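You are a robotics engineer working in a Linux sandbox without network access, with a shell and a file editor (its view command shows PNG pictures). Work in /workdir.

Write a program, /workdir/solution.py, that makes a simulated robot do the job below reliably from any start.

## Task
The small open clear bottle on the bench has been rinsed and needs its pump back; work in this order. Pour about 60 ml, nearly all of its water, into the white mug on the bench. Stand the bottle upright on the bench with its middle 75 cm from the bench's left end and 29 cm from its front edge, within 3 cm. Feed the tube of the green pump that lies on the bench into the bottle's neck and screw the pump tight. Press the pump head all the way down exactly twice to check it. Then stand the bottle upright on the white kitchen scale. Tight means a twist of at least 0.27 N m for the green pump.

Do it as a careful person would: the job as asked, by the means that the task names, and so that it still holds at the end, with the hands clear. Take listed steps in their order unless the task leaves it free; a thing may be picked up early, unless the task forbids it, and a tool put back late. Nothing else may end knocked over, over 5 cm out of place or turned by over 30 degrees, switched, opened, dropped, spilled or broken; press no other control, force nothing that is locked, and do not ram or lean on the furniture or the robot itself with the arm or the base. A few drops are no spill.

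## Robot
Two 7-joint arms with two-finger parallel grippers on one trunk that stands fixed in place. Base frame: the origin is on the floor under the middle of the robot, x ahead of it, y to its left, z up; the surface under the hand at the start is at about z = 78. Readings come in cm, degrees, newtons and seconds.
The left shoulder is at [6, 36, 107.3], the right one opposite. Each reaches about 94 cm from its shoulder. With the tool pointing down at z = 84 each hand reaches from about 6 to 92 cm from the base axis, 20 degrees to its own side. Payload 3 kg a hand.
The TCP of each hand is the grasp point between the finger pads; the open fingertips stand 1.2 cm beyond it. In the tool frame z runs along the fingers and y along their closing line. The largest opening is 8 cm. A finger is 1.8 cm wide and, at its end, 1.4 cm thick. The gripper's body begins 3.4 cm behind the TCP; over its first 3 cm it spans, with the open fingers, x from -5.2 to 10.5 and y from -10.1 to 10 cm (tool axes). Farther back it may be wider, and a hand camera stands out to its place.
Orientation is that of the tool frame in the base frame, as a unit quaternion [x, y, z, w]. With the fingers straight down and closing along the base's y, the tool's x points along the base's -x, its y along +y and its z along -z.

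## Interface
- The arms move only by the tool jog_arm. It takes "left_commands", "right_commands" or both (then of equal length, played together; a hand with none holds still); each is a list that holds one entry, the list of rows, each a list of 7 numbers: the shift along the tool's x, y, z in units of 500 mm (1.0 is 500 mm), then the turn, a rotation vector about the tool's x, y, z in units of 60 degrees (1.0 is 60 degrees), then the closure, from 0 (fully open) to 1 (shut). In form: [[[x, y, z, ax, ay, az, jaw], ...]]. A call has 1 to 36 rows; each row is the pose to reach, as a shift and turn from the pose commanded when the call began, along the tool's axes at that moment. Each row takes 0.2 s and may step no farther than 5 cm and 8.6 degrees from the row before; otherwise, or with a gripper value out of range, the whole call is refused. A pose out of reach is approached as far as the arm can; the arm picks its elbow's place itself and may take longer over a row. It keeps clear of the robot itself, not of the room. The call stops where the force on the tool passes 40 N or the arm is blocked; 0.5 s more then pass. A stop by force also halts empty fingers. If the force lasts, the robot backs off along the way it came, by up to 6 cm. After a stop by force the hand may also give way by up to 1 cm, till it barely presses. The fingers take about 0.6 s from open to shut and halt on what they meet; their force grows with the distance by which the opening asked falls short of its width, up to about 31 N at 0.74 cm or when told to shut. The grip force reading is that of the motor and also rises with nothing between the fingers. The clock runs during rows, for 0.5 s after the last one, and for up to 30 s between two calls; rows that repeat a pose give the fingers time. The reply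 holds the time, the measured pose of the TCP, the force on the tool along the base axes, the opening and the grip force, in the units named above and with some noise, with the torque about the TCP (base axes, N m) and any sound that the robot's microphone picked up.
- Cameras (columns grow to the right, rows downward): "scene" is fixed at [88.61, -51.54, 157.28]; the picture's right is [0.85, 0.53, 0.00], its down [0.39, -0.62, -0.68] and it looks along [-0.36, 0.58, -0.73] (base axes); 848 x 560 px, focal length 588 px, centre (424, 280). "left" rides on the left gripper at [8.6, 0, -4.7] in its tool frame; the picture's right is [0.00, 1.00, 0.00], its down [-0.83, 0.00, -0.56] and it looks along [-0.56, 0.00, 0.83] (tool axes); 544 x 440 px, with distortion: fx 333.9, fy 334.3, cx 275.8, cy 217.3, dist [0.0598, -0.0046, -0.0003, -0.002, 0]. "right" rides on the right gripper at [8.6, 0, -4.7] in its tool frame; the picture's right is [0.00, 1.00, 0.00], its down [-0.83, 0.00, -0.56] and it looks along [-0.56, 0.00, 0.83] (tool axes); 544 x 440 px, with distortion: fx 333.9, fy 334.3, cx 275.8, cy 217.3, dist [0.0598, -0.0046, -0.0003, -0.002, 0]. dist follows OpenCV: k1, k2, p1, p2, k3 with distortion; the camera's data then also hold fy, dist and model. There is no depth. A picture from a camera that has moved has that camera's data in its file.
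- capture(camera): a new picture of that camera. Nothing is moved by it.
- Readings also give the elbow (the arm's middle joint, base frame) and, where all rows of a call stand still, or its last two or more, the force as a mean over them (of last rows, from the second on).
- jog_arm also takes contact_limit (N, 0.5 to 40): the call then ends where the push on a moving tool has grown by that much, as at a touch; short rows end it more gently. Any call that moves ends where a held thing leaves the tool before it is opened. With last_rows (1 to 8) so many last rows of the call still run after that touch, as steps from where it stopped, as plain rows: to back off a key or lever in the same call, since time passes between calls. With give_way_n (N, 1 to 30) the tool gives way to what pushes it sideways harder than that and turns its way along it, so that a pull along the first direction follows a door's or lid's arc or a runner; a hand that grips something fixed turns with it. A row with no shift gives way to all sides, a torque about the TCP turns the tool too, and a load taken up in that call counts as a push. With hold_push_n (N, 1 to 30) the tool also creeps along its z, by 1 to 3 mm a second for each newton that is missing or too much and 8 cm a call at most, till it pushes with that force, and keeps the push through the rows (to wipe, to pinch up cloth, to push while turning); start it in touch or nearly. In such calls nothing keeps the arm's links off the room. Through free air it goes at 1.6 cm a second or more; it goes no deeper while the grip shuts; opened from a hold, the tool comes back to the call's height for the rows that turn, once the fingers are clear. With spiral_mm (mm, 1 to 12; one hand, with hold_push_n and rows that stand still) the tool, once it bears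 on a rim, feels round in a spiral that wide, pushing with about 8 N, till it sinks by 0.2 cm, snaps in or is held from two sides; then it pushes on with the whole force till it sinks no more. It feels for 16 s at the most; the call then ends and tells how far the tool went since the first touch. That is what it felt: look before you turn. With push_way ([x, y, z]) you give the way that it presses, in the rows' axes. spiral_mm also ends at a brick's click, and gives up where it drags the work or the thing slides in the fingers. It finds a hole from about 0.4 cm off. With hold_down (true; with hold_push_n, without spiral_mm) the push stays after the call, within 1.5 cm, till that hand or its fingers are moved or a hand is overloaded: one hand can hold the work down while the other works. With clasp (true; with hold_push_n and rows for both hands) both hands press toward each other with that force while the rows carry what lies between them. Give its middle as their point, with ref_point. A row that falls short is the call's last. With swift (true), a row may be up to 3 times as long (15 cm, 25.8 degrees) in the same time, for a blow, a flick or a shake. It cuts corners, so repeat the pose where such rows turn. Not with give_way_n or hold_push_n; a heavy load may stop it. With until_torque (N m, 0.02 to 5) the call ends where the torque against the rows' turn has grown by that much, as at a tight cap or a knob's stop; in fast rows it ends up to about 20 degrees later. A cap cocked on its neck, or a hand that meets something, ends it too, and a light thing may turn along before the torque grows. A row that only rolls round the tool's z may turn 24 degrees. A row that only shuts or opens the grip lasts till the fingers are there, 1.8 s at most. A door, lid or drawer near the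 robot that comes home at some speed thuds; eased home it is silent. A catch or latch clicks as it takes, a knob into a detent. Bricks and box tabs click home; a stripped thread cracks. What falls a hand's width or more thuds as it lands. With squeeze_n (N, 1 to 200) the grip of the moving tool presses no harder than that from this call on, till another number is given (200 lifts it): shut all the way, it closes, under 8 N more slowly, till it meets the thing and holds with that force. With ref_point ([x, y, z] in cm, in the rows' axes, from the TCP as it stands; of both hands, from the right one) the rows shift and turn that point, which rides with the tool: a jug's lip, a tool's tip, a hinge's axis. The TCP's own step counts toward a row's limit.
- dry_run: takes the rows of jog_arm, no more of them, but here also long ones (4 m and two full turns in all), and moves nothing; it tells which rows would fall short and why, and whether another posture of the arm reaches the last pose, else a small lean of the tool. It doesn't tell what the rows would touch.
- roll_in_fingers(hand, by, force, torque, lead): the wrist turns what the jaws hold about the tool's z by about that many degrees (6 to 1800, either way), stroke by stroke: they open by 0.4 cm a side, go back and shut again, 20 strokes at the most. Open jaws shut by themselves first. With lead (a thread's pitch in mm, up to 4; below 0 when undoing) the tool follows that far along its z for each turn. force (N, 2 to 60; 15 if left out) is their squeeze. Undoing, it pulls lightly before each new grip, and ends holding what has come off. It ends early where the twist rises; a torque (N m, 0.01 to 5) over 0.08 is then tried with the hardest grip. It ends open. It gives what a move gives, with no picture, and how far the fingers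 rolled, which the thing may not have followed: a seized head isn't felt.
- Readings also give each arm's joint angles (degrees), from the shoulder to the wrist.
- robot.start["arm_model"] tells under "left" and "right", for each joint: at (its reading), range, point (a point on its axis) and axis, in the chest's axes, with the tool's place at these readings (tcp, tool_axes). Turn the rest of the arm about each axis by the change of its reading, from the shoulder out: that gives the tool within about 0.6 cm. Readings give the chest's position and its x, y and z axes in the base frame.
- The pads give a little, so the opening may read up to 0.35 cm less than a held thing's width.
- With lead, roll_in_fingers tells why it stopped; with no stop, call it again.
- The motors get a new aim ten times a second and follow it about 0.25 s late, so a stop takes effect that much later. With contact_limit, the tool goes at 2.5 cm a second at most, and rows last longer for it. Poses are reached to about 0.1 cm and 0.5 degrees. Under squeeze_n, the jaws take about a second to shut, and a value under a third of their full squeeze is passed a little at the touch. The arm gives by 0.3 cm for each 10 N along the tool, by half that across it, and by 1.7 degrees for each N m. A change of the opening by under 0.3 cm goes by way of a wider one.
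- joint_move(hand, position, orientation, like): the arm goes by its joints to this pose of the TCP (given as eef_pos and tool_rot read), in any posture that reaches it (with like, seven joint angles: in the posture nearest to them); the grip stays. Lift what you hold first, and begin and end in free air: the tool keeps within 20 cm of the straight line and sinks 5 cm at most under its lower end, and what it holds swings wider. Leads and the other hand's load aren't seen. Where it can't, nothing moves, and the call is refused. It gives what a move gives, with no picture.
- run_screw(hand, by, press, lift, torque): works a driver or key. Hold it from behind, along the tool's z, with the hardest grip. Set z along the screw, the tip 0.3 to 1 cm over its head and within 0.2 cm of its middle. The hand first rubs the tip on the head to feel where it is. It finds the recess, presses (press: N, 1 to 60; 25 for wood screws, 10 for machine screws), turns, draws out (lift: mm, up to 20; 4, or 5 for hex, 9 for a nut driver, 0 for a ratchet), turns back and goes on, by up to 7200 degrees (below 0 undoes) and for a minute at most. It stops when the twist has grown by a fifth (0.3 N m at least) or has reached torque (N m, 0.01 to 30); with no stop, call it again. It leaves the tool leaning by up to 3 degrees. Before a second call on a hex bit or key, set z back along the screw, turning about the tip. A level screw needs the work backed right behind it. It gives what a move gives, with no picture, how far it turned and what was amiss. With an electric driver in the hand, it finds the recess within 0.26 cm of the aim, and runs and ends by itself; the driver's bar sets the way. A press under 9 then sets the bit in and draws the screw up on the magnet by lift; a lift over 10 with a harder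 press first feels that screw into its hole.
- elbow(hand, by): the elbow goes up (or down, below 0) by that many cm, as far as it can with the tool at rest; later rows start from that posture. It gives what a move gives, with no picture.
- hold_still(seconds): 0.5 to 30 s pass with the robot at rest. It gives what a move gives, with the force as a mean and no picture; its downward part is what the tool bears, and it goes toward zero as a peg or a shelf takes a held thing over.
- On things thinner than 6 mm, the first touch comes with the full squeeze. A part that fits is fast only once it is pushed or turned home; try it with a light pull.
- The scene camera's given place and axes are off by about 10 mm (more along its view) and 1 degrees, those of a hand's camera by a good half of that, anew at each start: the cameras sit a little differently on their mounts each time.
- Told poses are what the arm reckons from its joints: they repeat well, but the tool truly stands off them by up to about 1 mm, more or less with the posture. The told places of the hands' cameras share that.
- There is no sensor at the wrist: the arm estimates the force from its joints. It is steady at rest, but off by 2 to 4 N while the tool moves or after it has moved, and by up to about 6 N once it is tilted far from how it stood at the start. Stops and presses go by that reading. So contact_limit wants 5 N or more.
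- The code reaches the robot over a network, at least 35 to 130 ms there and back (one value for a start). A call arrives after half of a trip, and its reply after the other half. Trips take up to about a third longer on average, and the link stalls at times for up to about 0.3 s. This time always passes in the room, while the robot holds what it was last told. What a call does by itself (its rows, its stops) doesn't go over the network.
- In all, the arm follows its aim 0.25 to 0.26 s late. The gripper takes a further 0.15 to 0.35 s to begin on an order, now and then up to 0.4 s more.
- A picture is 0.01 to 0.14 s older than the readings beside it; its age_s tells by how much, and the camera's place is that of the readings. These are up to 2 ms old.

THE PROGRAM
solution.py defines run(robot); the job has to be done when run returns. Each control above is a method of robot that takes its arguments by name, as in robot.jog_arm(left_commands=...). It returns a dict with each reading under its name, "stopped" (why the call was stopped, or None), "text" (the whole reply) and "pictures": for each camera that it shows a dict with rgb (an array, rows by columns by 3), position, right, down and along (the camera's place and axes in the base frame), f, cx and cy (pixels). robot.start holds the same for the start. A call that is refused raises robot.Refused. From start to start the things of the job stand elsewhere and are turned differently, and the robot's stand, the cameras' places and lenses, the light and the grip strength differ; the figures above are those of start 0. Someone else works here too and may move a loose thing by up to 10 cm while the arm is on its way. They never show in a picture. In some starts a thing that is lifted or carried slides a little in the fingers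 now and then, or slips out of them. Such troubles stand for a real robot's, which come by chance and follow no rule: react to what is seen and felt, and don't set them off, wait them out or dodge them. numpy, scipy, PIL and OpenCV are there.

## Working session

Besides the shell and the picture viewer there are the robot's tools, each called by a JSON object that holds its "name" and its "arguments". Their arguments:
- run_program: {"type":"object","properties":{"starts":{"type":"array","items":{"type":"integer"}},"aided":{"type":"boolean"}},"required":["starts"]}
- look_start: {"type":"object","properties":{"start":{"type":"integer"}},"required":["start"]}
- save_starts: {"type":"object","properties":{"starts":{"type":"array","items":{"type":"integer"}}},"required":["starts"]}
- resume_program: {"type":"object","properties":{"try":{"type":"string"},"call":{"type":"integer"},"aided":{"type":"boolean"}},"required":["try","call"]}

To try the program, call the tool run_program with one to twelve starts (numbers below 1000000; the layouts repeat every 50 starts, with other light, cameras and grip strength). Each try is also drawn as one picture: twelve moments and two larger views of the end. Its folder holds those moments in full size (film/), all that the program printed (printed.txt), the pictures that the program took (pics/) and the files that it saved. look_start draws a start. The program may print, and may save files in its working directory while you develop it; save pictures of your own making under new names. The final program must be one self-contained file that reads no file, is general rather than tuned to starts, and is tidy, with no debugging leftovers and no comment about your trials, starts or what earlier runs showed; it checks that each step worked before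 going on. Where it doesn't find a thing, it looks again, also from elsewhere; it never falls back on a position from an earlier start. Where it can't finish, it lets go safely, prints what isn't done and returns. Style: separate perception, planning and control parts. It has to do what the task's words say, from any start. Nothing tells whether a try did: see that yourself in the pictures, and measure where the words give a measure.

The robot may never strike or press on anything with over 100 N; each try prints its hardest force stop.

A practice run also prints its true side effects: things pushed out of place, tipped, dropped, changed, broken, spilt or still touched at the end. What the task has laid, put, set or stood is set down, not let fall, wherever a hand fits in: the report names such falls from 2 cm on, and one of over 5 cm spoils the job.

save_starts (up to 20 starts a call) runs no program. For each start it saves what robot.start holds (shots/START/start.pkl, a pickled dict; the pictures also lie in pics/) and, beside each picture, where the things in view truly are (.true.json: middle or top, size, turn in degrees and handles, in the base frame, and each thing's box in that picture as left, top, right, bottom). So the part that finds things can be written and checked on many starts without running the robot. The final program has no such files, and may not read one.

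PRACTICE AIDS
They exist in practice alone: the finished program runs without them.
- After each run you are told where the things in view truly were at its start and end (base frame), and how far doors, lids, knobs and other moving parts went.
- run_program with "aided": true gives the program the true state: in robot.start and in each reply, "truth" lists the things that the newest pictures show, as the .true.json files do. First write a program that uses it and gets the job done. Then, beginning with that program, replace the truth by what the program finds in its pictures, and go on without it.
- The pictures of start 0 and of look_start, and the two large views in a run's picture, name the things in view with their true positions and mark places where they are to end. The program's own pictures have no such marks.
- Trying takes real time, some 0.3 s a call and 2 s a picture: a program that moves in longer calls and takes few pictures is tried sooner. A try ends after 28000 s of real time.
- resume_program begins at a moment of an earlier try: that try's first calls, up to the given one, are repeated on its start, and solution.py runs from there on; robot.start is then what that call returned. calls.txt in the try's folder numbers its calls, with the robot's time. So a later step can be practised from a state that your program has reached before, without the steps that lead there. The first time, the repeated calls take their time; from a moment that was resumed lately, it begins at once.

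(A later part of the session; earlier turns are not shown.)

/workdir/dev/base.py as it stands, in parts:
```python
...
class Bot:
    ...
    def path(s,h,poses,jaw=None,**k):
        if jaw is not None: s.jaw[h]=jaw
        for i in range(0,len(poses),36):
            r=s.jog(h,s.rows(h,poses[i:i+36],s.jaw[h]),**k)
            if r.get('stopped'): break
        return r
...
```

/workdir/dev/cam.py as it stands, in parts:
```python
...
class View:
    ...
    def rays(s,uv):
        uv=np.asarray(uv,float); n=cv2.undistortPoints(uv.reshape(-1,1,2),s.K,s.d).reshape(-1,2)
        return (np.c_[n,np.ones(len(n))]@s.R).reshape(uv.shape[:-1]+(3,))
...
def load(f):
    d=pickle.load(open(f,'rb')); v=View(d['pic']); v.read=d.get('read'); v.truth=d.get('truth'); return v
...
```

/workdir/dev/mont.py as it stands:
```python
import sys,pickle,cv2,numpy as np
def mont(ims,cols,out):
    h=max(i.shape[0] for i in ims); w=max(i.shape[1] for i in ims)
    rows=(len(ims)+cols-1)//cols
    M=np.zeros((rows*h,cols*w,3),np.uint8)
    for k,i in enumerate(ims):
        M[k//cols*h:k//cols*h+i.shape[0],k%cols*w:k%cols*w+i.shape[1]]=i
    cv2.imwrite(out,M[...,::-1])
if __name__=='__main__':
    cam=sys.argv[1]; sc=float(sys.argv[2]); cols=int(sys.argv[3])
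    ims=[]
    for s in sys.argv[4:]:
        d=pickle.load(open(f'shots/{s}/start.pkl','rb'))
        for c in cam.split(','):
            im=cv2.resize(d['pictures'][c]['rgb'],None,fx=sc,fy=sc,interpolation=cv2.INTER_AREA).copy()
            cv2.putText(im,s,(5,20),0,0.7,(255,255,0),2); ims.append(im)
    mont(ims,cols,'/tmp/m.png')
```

View /tmp/m1.png

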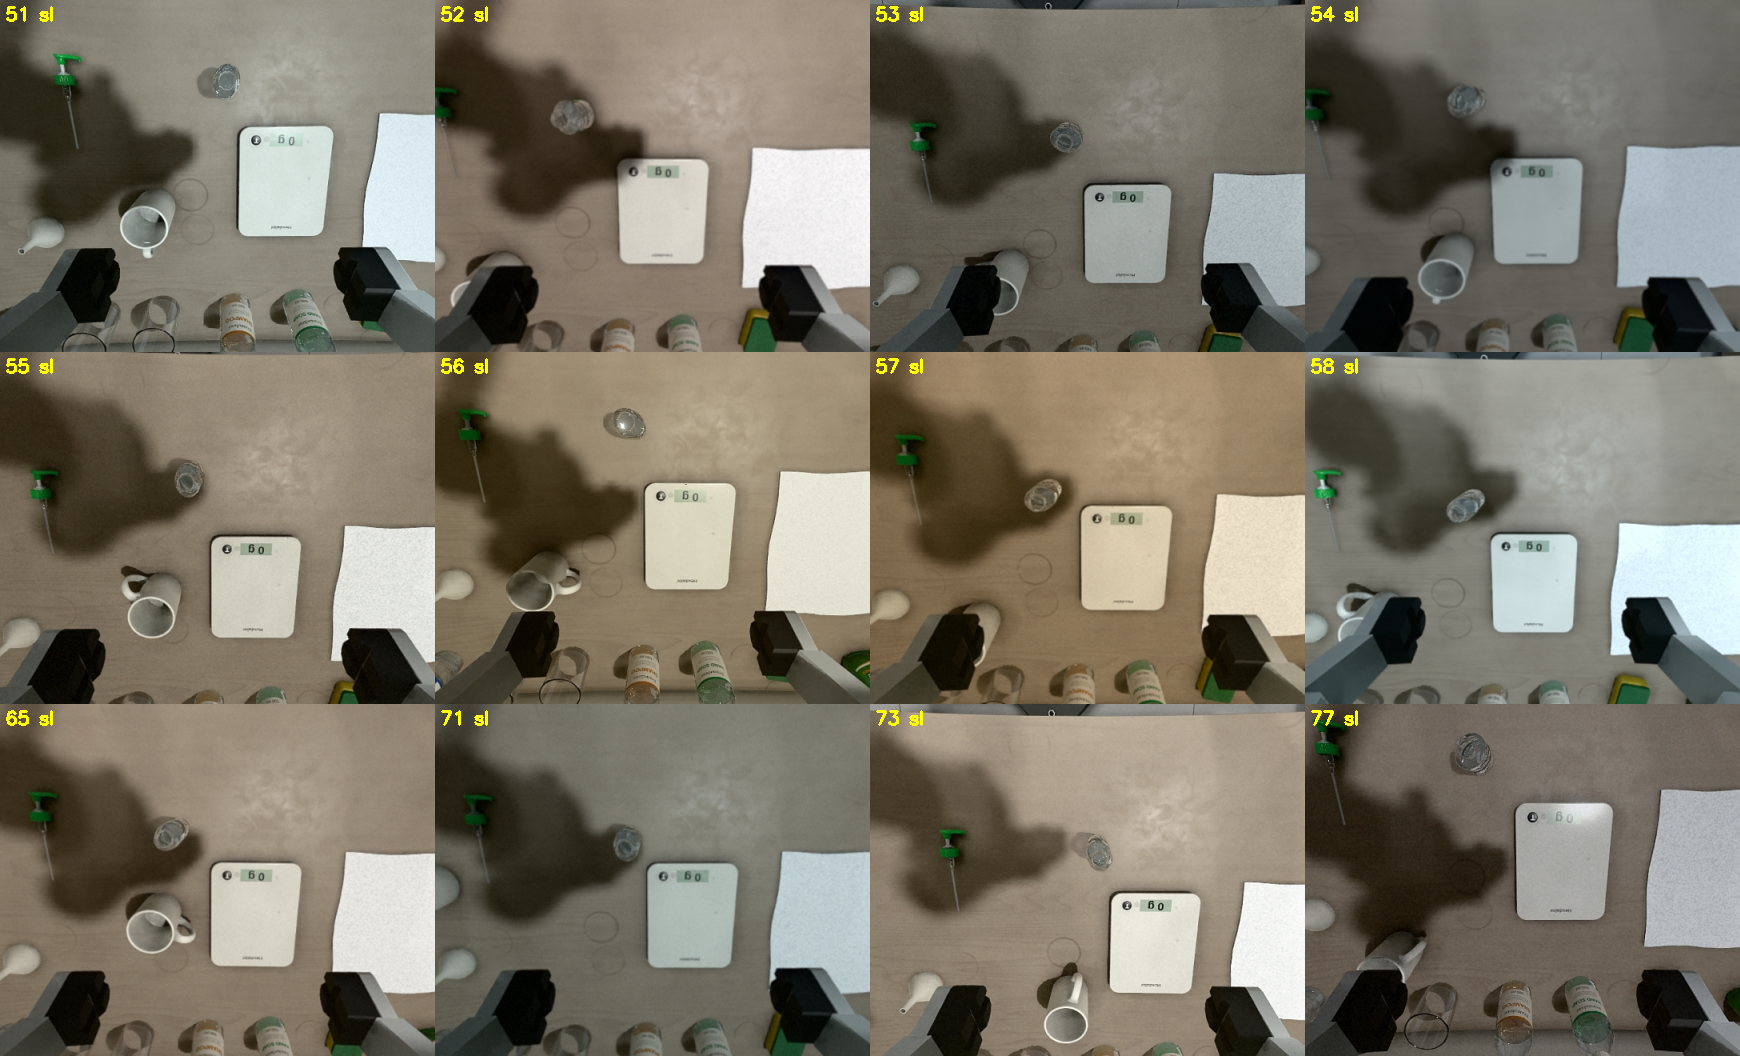

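View /tmp/m2.png

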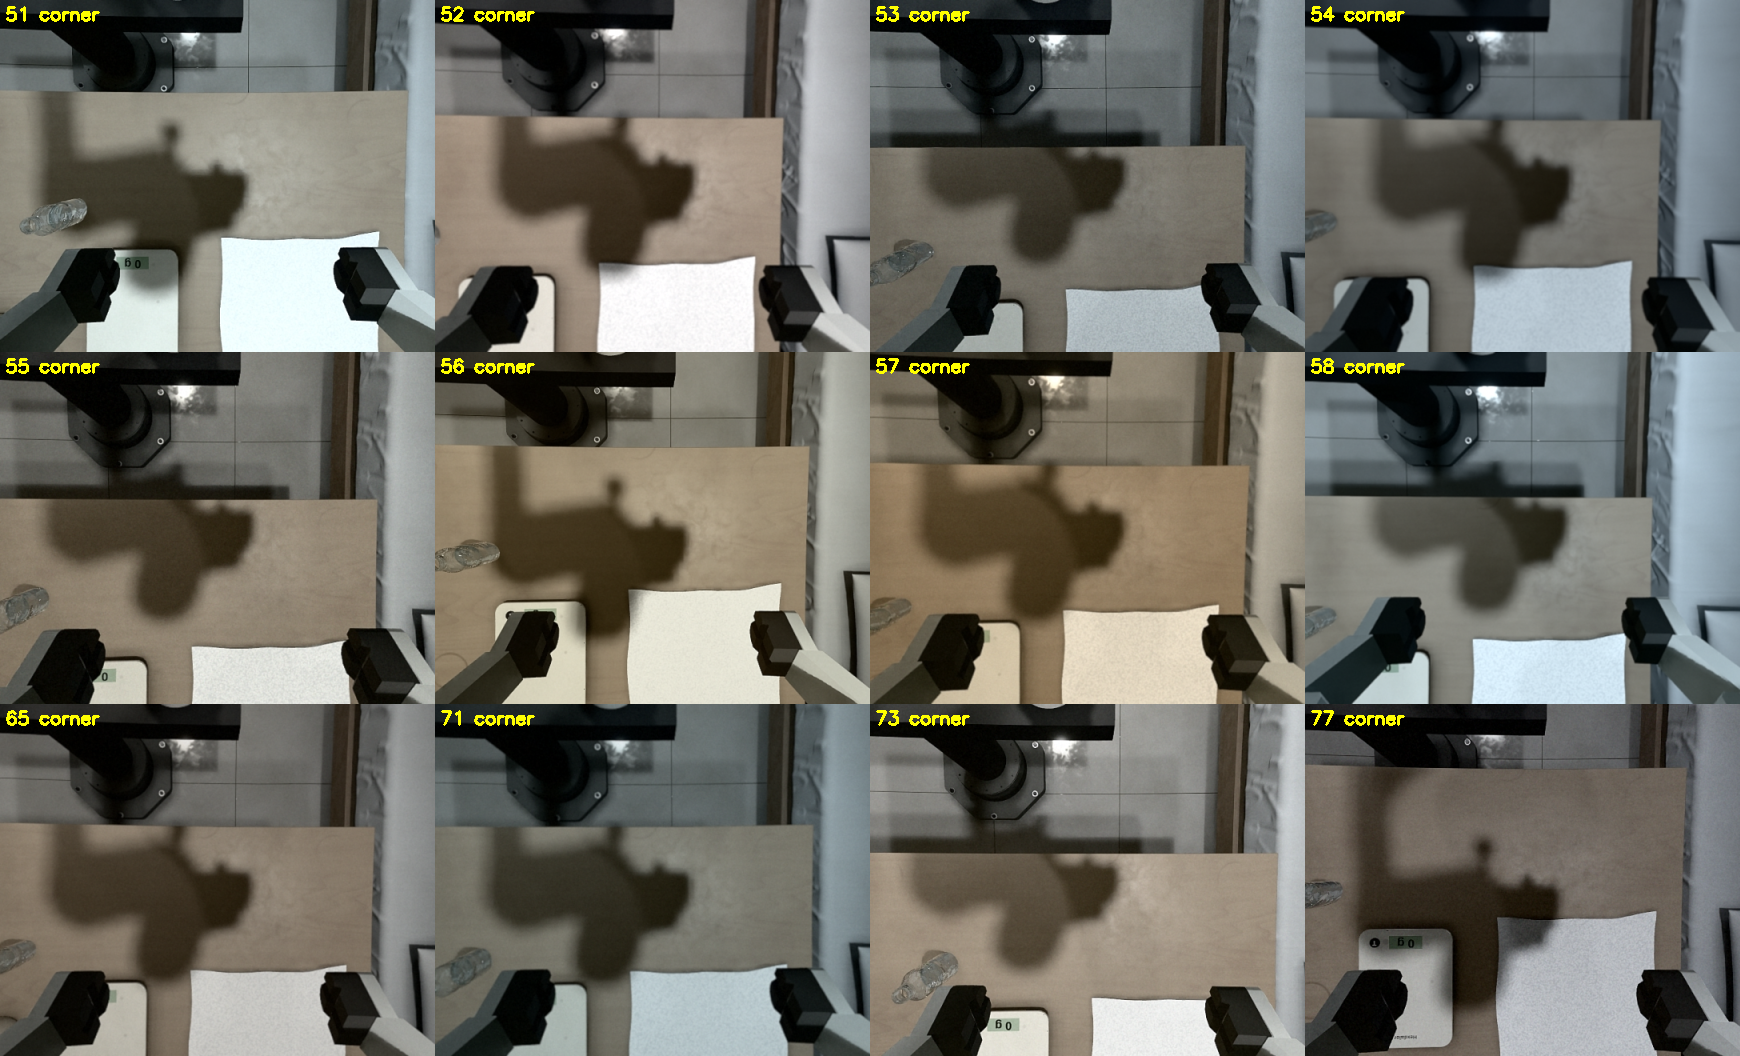

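View /tmp/m3.png

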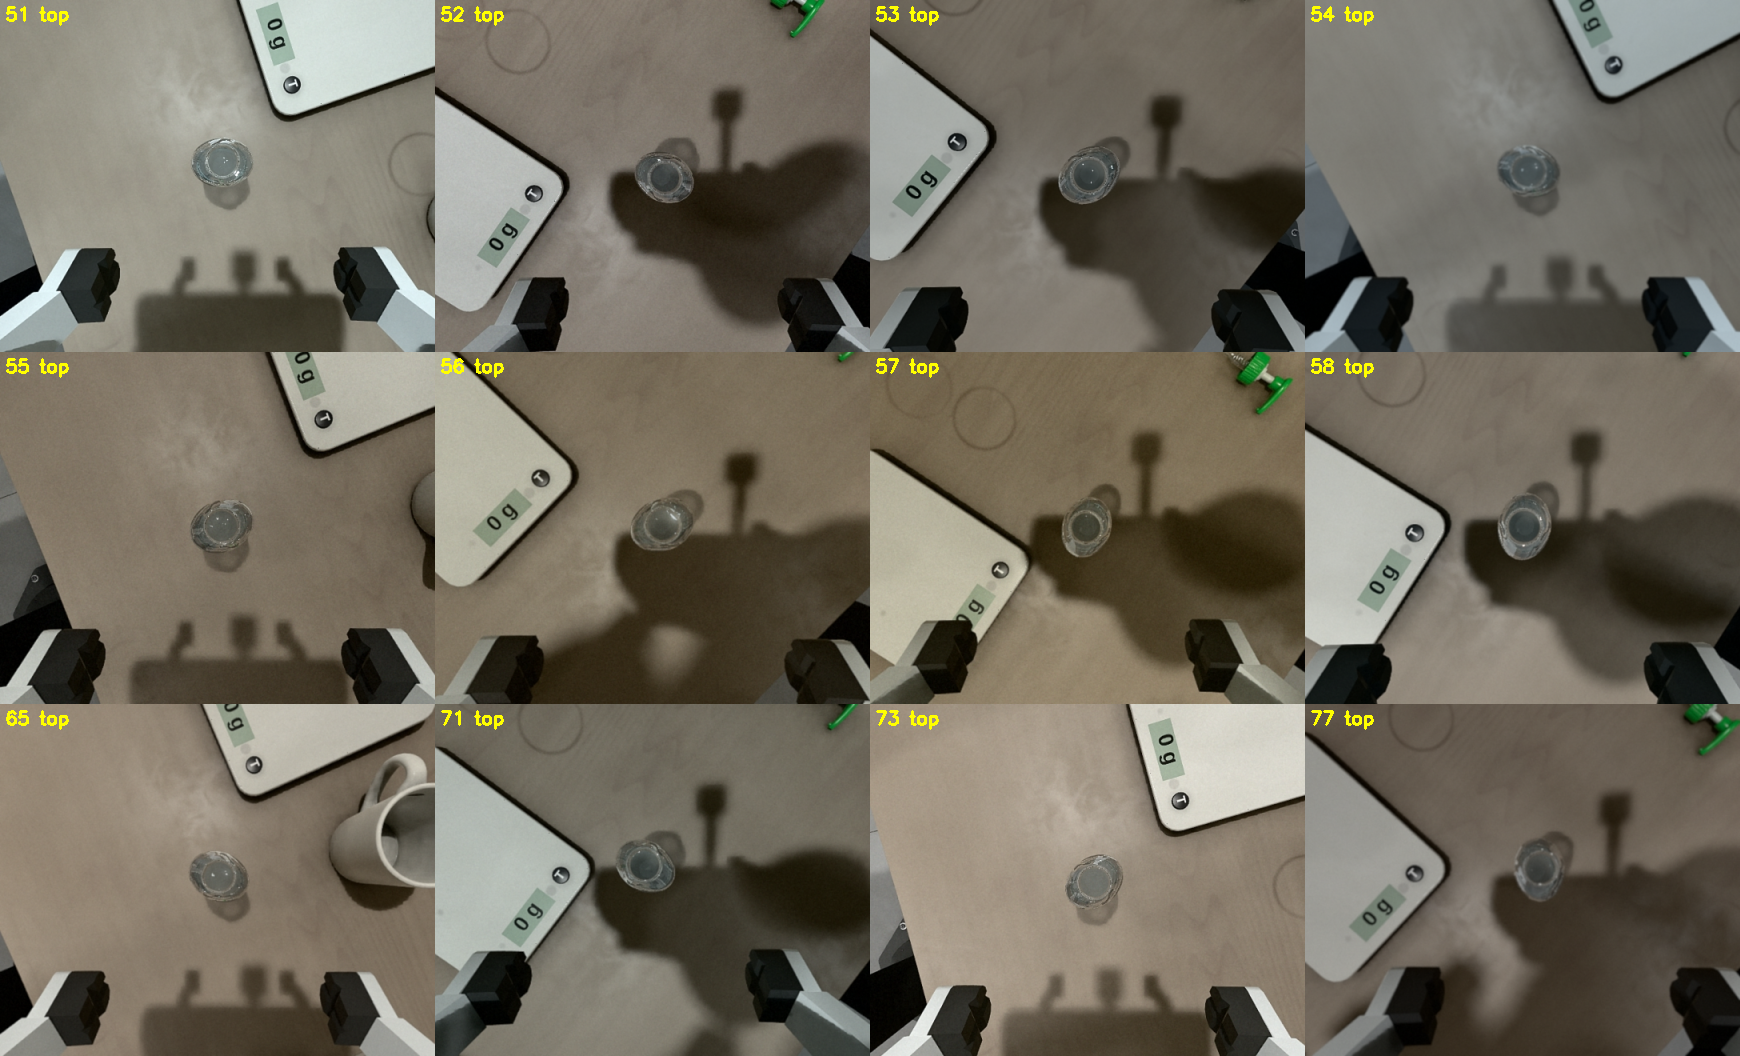

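```bash
cd /workdir && cat > /tmp/z.py <<'E'
import sys; sys.path.insert(0,'/workdir/dev')
from cam import *; from mont import mont
ims=[]
for s,n in (('51','side'),('73','side'),('58','side')):
    v=load(f'runs/009_start{s}/{n}.pkl'); print(v.K[0,0],v.K[1,1],v.K[:2,2],v.d)
    im=(255*(v.rgb/255.)**.55).astype(np.uint8)
    for u0 in (20,384):
        c=cv2.resize(im[295:440,u0:u0+145],None,fx=4,fy=4,interpolation=cv2.INTER_CUBIC)
        ims.append(c)
mont([ims[i] for i in (0,2,4,1,3,5)],3,'/tmp/m.png')
d=pickle.load(open('shots/1/start.pkl','rb')); print({k:(v if k!='rgb' else 0) for k,v in d['pictures']['left'].items()}); print(d['left_eef_pos'],d['left_tool_rot'])
E
python3 /tmp/z.py; cat shots/1/pics/*left.true.json | head -c 900
```

```text
333.9 334.3 [275.8 217.3] [ 0.0598 -0.0046 -0.0003 -0.002   0.    ]
333.9 334.3 [275.8 217.3] [ 0.0598 -0.0046 -0.0003 -0.002   0.    ]
333.9 334.3 [275.8 217.3] [ 0.0598 -0.0046 -0.0003 -0.002   0.    ]
{'position': array([ 39.01,  23.94, 120.11]), 'right': array([ 0.0036,  1.    , -0.001 ]), 'down': array([ 0.8263, -0.0024,  0.5631]), 'along': array([ 0.5631, -0.0029, -0.8263]), 'f': 333.9, 'cx': 275.8, 'cy': 217.3, 'fy': 334.3, 'dist': array([ 0.0598, -0.0046, -0.0003, -0.002 ,  0.    ]), 'model': 'radial', 'age_s': 0.046, 'rgb': 0}
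[47.68, 23.89, 115.45] [0.002, 1.0, 0.0, 0.0]
{"time_s": 0.0, "things": [{"name": "clear bottle", "centre": [54.7, 16.9, 84.4], "size": [4.9, 3.8, 12.8], "yaw": -17.0, "tilt": 0, "foot_top_z": [78.0, 90.8], "box": [186, 116, 231, 191]}, {"name": "mug", "centre": [79.6, 3.0, 82.7], "size": [11.6, 7.8, 9.5], "yaw": -3.0, "tilt": 0, "foot_top_z": [78.0, 87.5], "handles": [[84.9, 2.7, 83.5]], "box": [98, 250, 171, 332]}, {"name": "bench", "top": [83.0, 0.0, 78.0], "size": [154.0, 50.0], "yaw": -90.0, "box": [-12, -16, 560, 385]}, {"name": "green pump head", "centre": [51.0, -9.5, 79.2], "handles": [[50.3, -10.0, 79.4]], "moves": "slides", "axis": [1.0, 0.0, 0.0], "now": -0.0, "shut_open": [0.0, 1.1], "box": [-7, 98, 8, 105]}, {"name": "kitchen scale pan", "top": [74.8, 28.0, 79.8], "size": [14.6, 14.0], "yaw": -90.0}, {"name": "green pump", "centre": [59.5, -10.0, 79.4], "size": [2.9, 2.8, 12.9], "yaw": -90.0, "tilt": 90, "foot_top_z": 
```

View /tmp/m.png

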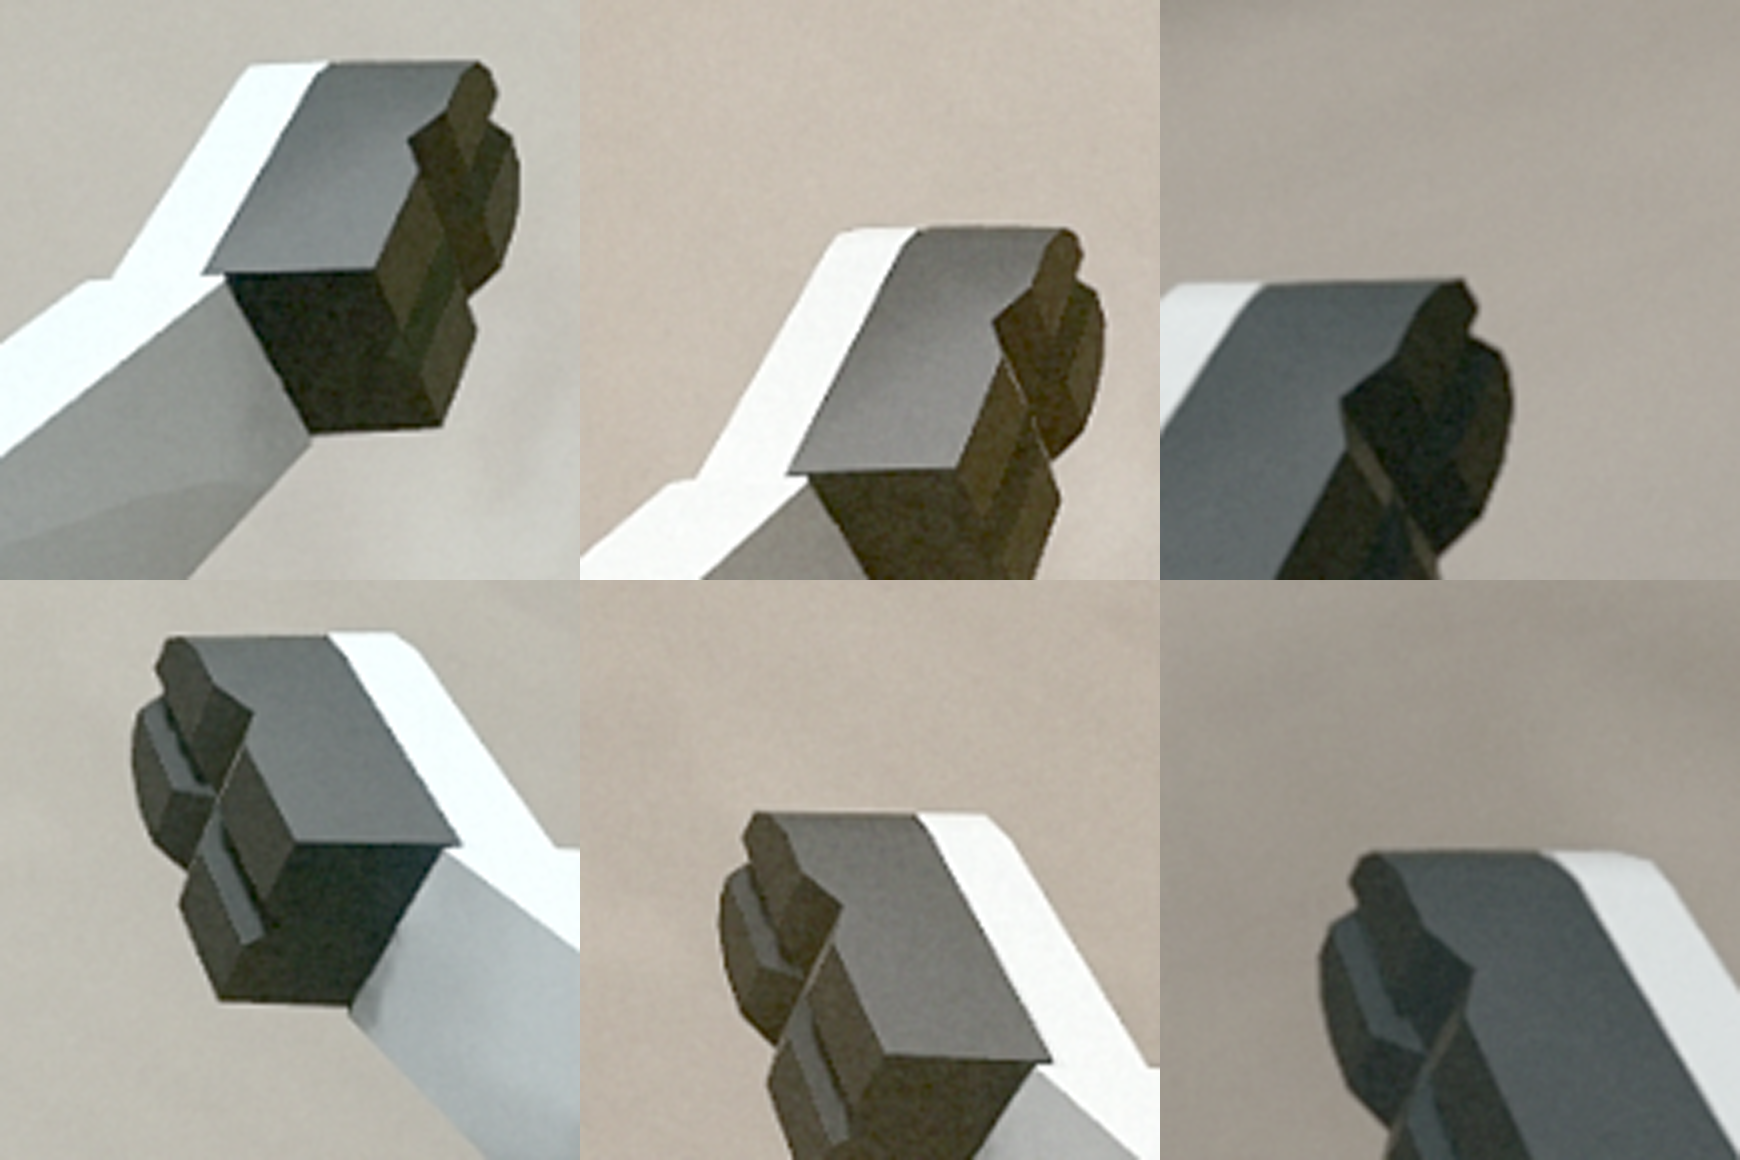

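```bash
cd /workdir && cat > /tmp/z.py <<'E'
import sys; sys.path.insert(0,'/workdir/dev')
from cam import *
from scipy.spatial.transform import Rotation as Rot
np.set_printoptions(precision=2,suppress=True,linewidth=200)
A=[]
for s in range(30):
    d=pickle.load(open(f'shots/{s}/start.pkl','rb'))
    for h in('left','right'):
        p=d['pictures'][h]; R=Rot.from_quat(d[h+'_tool_rot']).as_matrix()
        A.append(np.r_[R.T@(p['position']-np.array(d[h+'_eef_pos'])),R.T@p['along'],R.T@p['right'],p['f'],p['cx'],p['cy'],d[h+'_opening']])
A=np.array(A); np.set_printoptions(precision=3); print(A.mean(0)); print(A.std(0)); print(np.abs(A-A.mean(0)).max(0))
# back-project hand-picked pad corners (start 51 side) onto the pad plane
v=load('runs/009_start51/side.pkl'); h='left' if np.linalg.norm(v.o-v.read['left_eef_pos'])<11 else 'right'
R=Rot.from_quat(v.read[h+'_tool_rot']).as_matrix(); p=np.array(v.read[h+'_eef_pos'])
def back(uv,y):
    r=R.T@v.rays(np.array([uv],float))[0]; o=R.T@(v.o-p); return o+r*(y-o[1])/r[1]
for z in [(478,62),(497,95),(490,117),(510,133),(520,175),(515,215),(500,268),(468,298),(477,328),(441,426),(373,268),(409,140),(447,110),(418,177)]:
    print(z,back((20+(z[0]+.5)/4-.5,295+(z[1]+.5)/4-.5),-4))
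for z in [(168,637),(155,668),(162,697),(140,712),(133,755),(150,840),(188,870),(180,905),(220,1000),(298,842),(250,712),(243,745)]:
    print(z,back((384+(z[0]+.5)/4-.5,295+(z[1]-580+.5)/4-.5),4))
E
python3 /tmp/z.py
```

```text
[  8.561   0.001  -4.672  -0.562   0.      0.827  -0.      1.     -0.    333.9   275.8   217.3     8.002]
[0.077 0.058 0.077 0.001 0.001 0.001 0.001 0.    0.001 0.    0.    0.    0.007]
[0.383 0.139 0.558 0.003 0.003 0.002 0.003 0.    0.002 0.    0.    0.    0.018]
(478, 62) [ 0.602 -4.     2.136]
(497, 95) [ 0.107 -4.     2.235]
(490, 117) [ 0.076 -4.     2.058]
(510, 133) [-0.355 -4.     2.242]
(520, 175) [-0.813 -4.     2.193]
(515, 215) [-0.991 -4.     1.958]
(500, 268) [-1.069 -4.     1.557]
(468, 298) [-0.708 -4.     1.096]
(477, 328) [-1.047 -4.     1.07 ]
(441, 426) [-1.043 -4.     0.372]
(373, 268) [ 0.78  -4.     0.389]
(409, 140) [ 1.046 -4.     1.122]
(447, 110) [ 0.739 -4.     1.601]
(418, 177) [ 0.729 -4.     1.071]
(168, 637) [1.547 4.    1.34 ]
(155, 668) [1.218 4.    1.359]
(162, 697) [1.14  4.    1.187]
(140, 712) [0.77  4.    1.352]
(133, 755) [0.42  4.    1.265]
(150, 840) [0.166 4.    0.792]
(188, 870) [0.514 4.    0.366]
(180, 905) [0.217 4.    0.312]
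(220, 1000) [ 0.233  4.    -0.283]
(298, 842) [ 1.843  4.    -0.289]
(250, 712) [2.014 4.    0.405]
(243, 745) [1.784 4.    0.354]
```

```bash
cd /workdir && cat > /tmp/z.py <<'E'
import sys; sys.path.insert(0,'/workdir/dev')
from cam import *
from scipy.spatial.transform import Rotation as Rot
np.set_printoptions(precision=2,suppress=True,linewidth=200)
for s in ('51','58','77'):
  for n in 'corner sl sr top side at lifted mug'.split():
    v=load(f'runs/009_start{s}/{n}.pkl'); h='left' if np.linalg.norm(v.o-v.read['left_eef_pos'])<11 else 'right'
    R=Rot.from_quat(v.read[h+'_tool_rot']).as_matrix(); p=np.array(v.read[h+'_eef_pos'])
    print(s,n,h,R.T@(v.o-p),v.read['t'],v.read[h+'_opening'])
for s in range(30):
    d=pickle.load(open(f'shots/{s}/start.pkl','rb'))
    for h in('left','right'):
        p=d['pictures'][h]; R=Rot.from_quat(d[h+'_tool_rot']).as_matrix(); c=R.T@(p['position']-np.array(d[h+'_eef_pos']))
        if np.abs(c-[8.56,0,-4.67]).max()>.15: print(s,h,c)
E
python3 /tmp/z.py; cat runs/009_start51/calls.txt | head -12
```

```text
51 corner left [ 8.52  0.07 -4.67] 1.4 8.02
51 sl left [ 8.47  0.02 -4.65] 4.8 8.02
51 sr right [ 8.5  -0.04 -4.64] 4.8 8.02
51 top left [ 8.64  0.06 -4.63] 10.0 8.02
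51 side left [ 8.56  0.07 -4.63] 13.0 8.02
51 at left [ 8.55  0.02 -4.59] 14.6 8.02
51 lifted left [ 8.55 -0.01 -4.62] 18.4 4.45
51 mug left [ 8.57  0.01 -4.59] 21.4 4.45
58 corner left [ 8.62  0.06 -4.66] 1.6 8.0
58 sl left [ 8.66 -0.03 -4.66] 6.0 8.0
58 sr right [ 8.6  -0.04 -4.71] 6.0 8.0
58 top right [ 8.54  0.01 -4.68] 12.1 8.0
58 side right [ 8.48 -0.   -4.73] 15.3 8.0
58 at right [ 8.53  0.   -4.7 ] 16.9 8.0
58 lifted right [ 8.53  0.02 -4.72] 20.8 4.28
58 mug right [ 8.55  0.   -4.69] 23.6 4.28
77 corner left [ 8.56  0.12 -4.68] 1.9 8.0
77 sl left [ 8.5   0.16 -4.64] 5.5 8.0
77 sr right [ 8.52 -0.02 -4.67] 5.5 8.0
77 top right [ 8.54 -0.02 -4.72] 11.9 8.0
77 side right [ 8.49  0.02 -4.75] 14.9 8.0
77 at right [ 8.52  0.02 -4.73] 16.6 8.0
77 lifted right [ 8.51  0.06 -4.77] 20.2 4.07
77 mug right [ 8.51 -0.03 -4.72] 23.3 4.07
29 right [ 8.18 -0.03 -4.11]
1 1.4 s jog_arm
2 1.4 s capture
3 3.6 s jog_arm
4 4.8 s jog_arm
5 4.8 s capture
6 4.9 s capture
7 6.6 s jog_arm
8 10.0 s jog_arm
9 10.1 s capture
10 11.6 s jog_arm
11 13.0 s jog_arm
12 13.0 s capture
```

```bash
cd /workdir && mkdir -p dev/parts && cat > dev/parts/a_geom.py <<'E'
import itertools

import cv2
import numpy as np
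from scipy.spatial.transform import Rotation

X, Y, Z = np.eye(3)


def unit(v):
    v = np.asarray(v, float)
    return v / np.linalg.norm(v, axis=-1, keepdims=True)


def turn(axis, degrees):
    return Rotation.from_rotvec(np.radians(degrees) * unit(axis)).as_matrix()


def heading(degrees):
    """Level unit vector(s) at these angles from the base's x."""
    a = np.radians(degrees)
    return np.stack([np.cos(a), np.sin(a), np.zeros_like(a)], -1)


def bearing(v):
    return float(np.degrees(np.arctan2(v[1], v[0])))


def wrap(degrees):
    return (degrees + 180) % 360 - 180


def at_height(place, z):
    return np.array([place[0], place[1], z], float)


def apart(a, b):
    """Distance of two places, seen from above."""
    return float(np.hypot(a[0] - b[0], a[1] - b[1]))


def hand_frame(yaw, pitch):
    """Tool axes with the fingers toward yaw, pitched down, and the camera on top."""
    z = np.cos(np.radians(pitch)) * heading(yaw) - np.sin(np.radians(pitch)) * Z
    x = np.sin(np.radians(pitch)) * heading(yaw) + np.cos(np.radians(pitch)) * Z
    return np.column_stack([x, np.cross(z, x), z])


def sample(image, uv):
    """Bilinear samples of an image at pixel places; zero outside of it."""
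    flat = np.nan_to_num(uv.reshape(-1, 2), nan=-9.0).clip(-9, 9999).astype(np.float32)
    count = len(flat)
    flat = np.pad(flat, ((0, -count % 1024), (0, 0))).reshape(-1, 1024, 2)
    values = cv2.remap(image, flat, None, cv2.INTER_LINEAR)
    return values.reshape((-1,) + image.shape[2:])[:count].reshape(uv.shape[:-1] + image.shape[2:])


def blur(image, sigma):
    return cv2.GaussianBlur(image.astype(np.float32), (0, 0), sigma)


def search(score, centre, span, step):
    """Best (parameters, score) on a grid; score takes an array with one candidate in each row."""
    axes = [c + s * np.arange(-round(w / s), round(w / s) + 1) for c, w, s in zip(centre, span, step)]
    grid = np.array(list(itertools.product(*axes)))
    values = np.concatenate([score(grid[i:i + 2000]) for i in range(0, len(grid), 2000)])
    return grid[values.argmax()], float(values.max())


def refine(score, centre, step, rounds=4):
    """Climbs from centre in steps that halve each round."""
    best, step = np.array(centre, float), np.array(step, float)
    offsets = np.array(list(itertools.product((0, -1, 1), repeat=len(best))))
    for _ in range(rounds):
        for _ in range(6):
            values = score(best + offsets * step)
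            best = best + offsets[values.argmax()] * step
            if values.argmax() == 0:
                break
        step = step / 2
    return best, float(values.max())


class View:
    """A picture and the camera model that maps the base frame into it."""

    def __init__(self, picture, mount=(0, 0, 0, 0)):
        axes = unit([picture["right"], picture["down"], picture["along"]])
        self.origin = np.array(picture["position"], float) + np.array(mount[:3]) @ axes
        self.axes = turn(Z, mount[3]).T @ axes
        self.focal = np.array([picture["f"], picture.get("fy", picture["f"])], float)
        self.centre = np.array([picture["cx"], picture["cy"]], float)
        self.distortion = np.array(picture.get("dist", np.zeros(5)), float)
        self.rgb = np.asarray(picture["rgb"], np.float32)
        self.light = np.log(self.rgb.mean(2) + 6)
        self._cache = {}

    def pixels(self, local):
        """Pixel places of points given in the camera's axes."""
        depth = np.maximum(local[..., 2], 1e-3)
        x, y = (local[..., 0] / depth).clip(-2, 2), (local[..., 1] / depth).clip(-2, 2)
        k1, k2, p1, p2, k3 = self.distortion
        r = x * x + y * y
        gain = 1 + r * (k1 + r * (k2 + r * k3))
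        u = x * gain + 2 * p1 * x * y + p2 * (r + 2 * x * x)
        v = y * gain + 2 * p2 * x * y + p1 * (r + 2 * y * y)
        return np.stack([u, v], -1) * self.focal + self.centre

    def project(self, points):
        return self.pixels((points - self.origin) @ self.axes.T)

    def on_level(self, uv, z):
        """Where the rays through these pixels meet the level plane at height z."""
        matrix = np.array([[self.focal[0], 0, self.centre[0]], [0, self.focal[1], self.centre[1]], [0, 0, 1]])
        flat = cv2.undistortPoints(np.asarray(uv, float).reshape(-1, 1, 2), matrix, self.distortion).reshape(-1, 2)
        rays = np.c_[flat, np.ones(len(flat))] @ self.axes
        return self.origin + rays * ((z - self.origin[2]) / rays[:, 2:])

    def slope(self, sigma):
        """Gradient of the log brightness, in steps per blur width."""
        if ("slope", sigma) not in self._cache:
            smooth = blur(self.light, sigma)
            self._cache["slope", sigma] = np.dstack(np.gradient(smooth)[::-1]) * np.float32(2.5 * sigma)
        return self._cache["slope", sigma]


def across(uv_a, uv_b):
    """Middles and unit normals of short picture segments."""
    along = uv_b - uv_a
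    along = along / (np.linalg.norm(along, axis=-1, keepdims=True) + 1e-9)
    return (uv_a + uv_b) / 2, np.stack([along[..., 1], -along[..., 0]], -1)
E
cat > /tmp/fing.py <<'E'
import sys,pickle,glob; sys.path.insert(0,'/workdir/dev'); sys.path.insert(0,'/workdir/dev/parts')
from a_geom import *
from mont import mont
from scipy.optimize import minimize
np.set_printoptions(precision=3,suppress=True,linewidth=200)
def outline(P,half):
    w,tip,r,back,x0=P
    a=np.radians([25,50,75]); 
    near=(x0+w-r+r*np.cos(np.radians(55)),tip-r+r*np.sin(np.radians(55)))
    segs=[]
    def line(pts): 
        pts=np.array(pts,float); segs.extend(zip(pts[:-1],pts[1:]))
    line([(near[0],half+d,near[1]) for d in np.linspace(.8,.1,8)])
    line([(x0-w+r-r*np.sin(t),half,tip-r+r*np.cos(t)) for t in np.radians([0,20,40,60,80])]+[(x0-w,half,tip-r-.12)])
    line([(x0-w,half,z) for z in np.linspace(back+.6,back+.1,4)])
    line([(x0-w,half+d,back) for d in np.linspace(.1,.7,4)])
    s=np.array(segs); m=s[:,::-1]*[1,-1,1]
    return np.concatenate([s,m])
def scorer(v,tcp,R,P,half,sigma):
    loc=(tcp+outline(P,half)@R.T-v.origin)@v.axes.T
    def score(m):
        q=loc[None]-m[:,None,None,:3]; c,s=np.cos(np.radians(m[:,3]))[:,None,None],np.sin(np.radians(m[:,3]))[:,None,None]
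        q=np.stack([c*q[...,0]+s*q[...,1],c*q[...,1]-s*q[...,0],q[...,2]],-1)
        uv=v.pixels(q); mid,n=across(uv[:,:,0],uv[:,:,1])
        g=-(sample(v.slope(sigma),mid)*n).sum(-1)
        return (g/(np.abs(g)+1.)).mean(1)
    return score
D=[]
for s in range(30):
    d=pickle.load(open(f'/workdir/shots/{s}/start.pkl','rb'))
    for h in('left','right'): D.append((f'{s}{h[0]}',d['pictures'][h],d[h+'_eef_pos'],d[h+'_tool_rot']))
for f in sorted(glob.glob('/workdir/runs/009*/top.pkl')):
    d=pickle.load(open(f,'rb')); r=d['read']; h='left' if np.linalg.norm(d['pic']['position']-np.array(r['left_eef_pos']))<11 else 'right'
    D.append((f[-10:-8]+h[0],d['pic'],r[h+'_eef_pos'],r[h+'_tool_rot']))
P=np.array([.87,1.2,.45,-.55,0]); V=[];M=[]
for n,p,t,q in D:
    v=View(p); R=Rotation.from_quat(q).as_matrix(); t=v.origin-R@[8.56,0,-4.67]
    m,sc=search(scorer(v,t,R,P,4,4),[0,0,0,0],[1.2,1.2,1.8,0],[.1,.1,.2,1])
    m,sc=refine(scorer(v,t,R,P,4,2.5),m,[.08,.08,.12,.5],2)
    m,sc=refine(scorer(v,t,R,P,4,1.2),m,[.03,.03,.05,.3],3)
    V.append((v,t,R)); M.append(np.r_[m,sc])
M=np.array(M); print(M.mean(0),M.std(0),M.min(0),M.max(0))
for it in range(5):
    f=lambda P:-sum(scorer(v,t,R,P,4,1.2)(m[None,:4])[0] for (v,t,R),m in zip(V,M))
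    g=lambda p:np.r_[p[0],P[1],p[1],p[2],P[4]]
    P=g(minimize(lambda p:f(g(p)),P[[0,2,3]],method='Nelder-Mead',options=dict(xatol=.003,fatol=.01)).x)
    M=np.array([np.r_[refine(scorer(v,t,R,P,4,1.2),m[:4],[.03,.03,.05,.3],4)] for (v,t,R),m in zip(V,M)])
    print(P,M.mean(0))
print(M.std(0)); print('mean in tool axes',(M[:,:3].mean(0)@V[0][0].axes)@V[0][2])
ims=[]
for i in np.argsort(M[:,4])[[0,1,2,3,4,5,30,60]]:
    v=View(D[i][1],M[i,:4]); _,t,R=V[i]; im=cv2.resize((255*(v.rgb[280:]/255)**.6).astype(np.uint8),None,fx=1.6,fy=1.6)
    for u in v.project(t+outline(P,4).mean(1)@R.T): cv2.circle(im,(int((u[0]+.5)*1.6),int((u[1]-280+.5)*1.6)),1,(255,0,0),-1)
    cv2.putText(im,D[i][0]+' %.2f'%M[i,4],(350,20),0,.6,(255,255,0),2); ims.append(im)
mont(ims,2,'/tmp/m.png')
E
time python3 /tmp/fing.py
```

```text
[-0.066  0.085 -0.06  -0.035  0.502] [0.349 0.346 0.694 0.406 0.069] [-1.117 -0.768 -1.448 -1.     0.324] [0.662 0.778 1.4   1.    0.603]
[ 0.859  1.2    0.448 -0.535  0.   ] [-0.066  0.085 -0.062 -0.032  0.509]
[ 0.861  1.2    0.456 -0.529  0.   ] [-0.066  0.086 -0.06  -0.029  0.51 ]
[ 0.862  1.2    0.459 -0.528  0.   ] [-0.066  0.086 -0.059 -0.029  0.51 ]
[ 0.862  1.2    0.459 -0.528  0.   ] [-0.066  0.086 -0.059 -0.029  0.51 ]
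[ 0.862  1.2    0.459 -0.528  0.   ] [-0.066  0.086 -0.059 -0.029  0.51 ]
[0.348 0.345 0.686 0.414 0.07 ]
mean in tool axes [-0.038 -0.066 -0.097]
real	0m11.501s
user	0m9.567s
sys	0m2.085s
```

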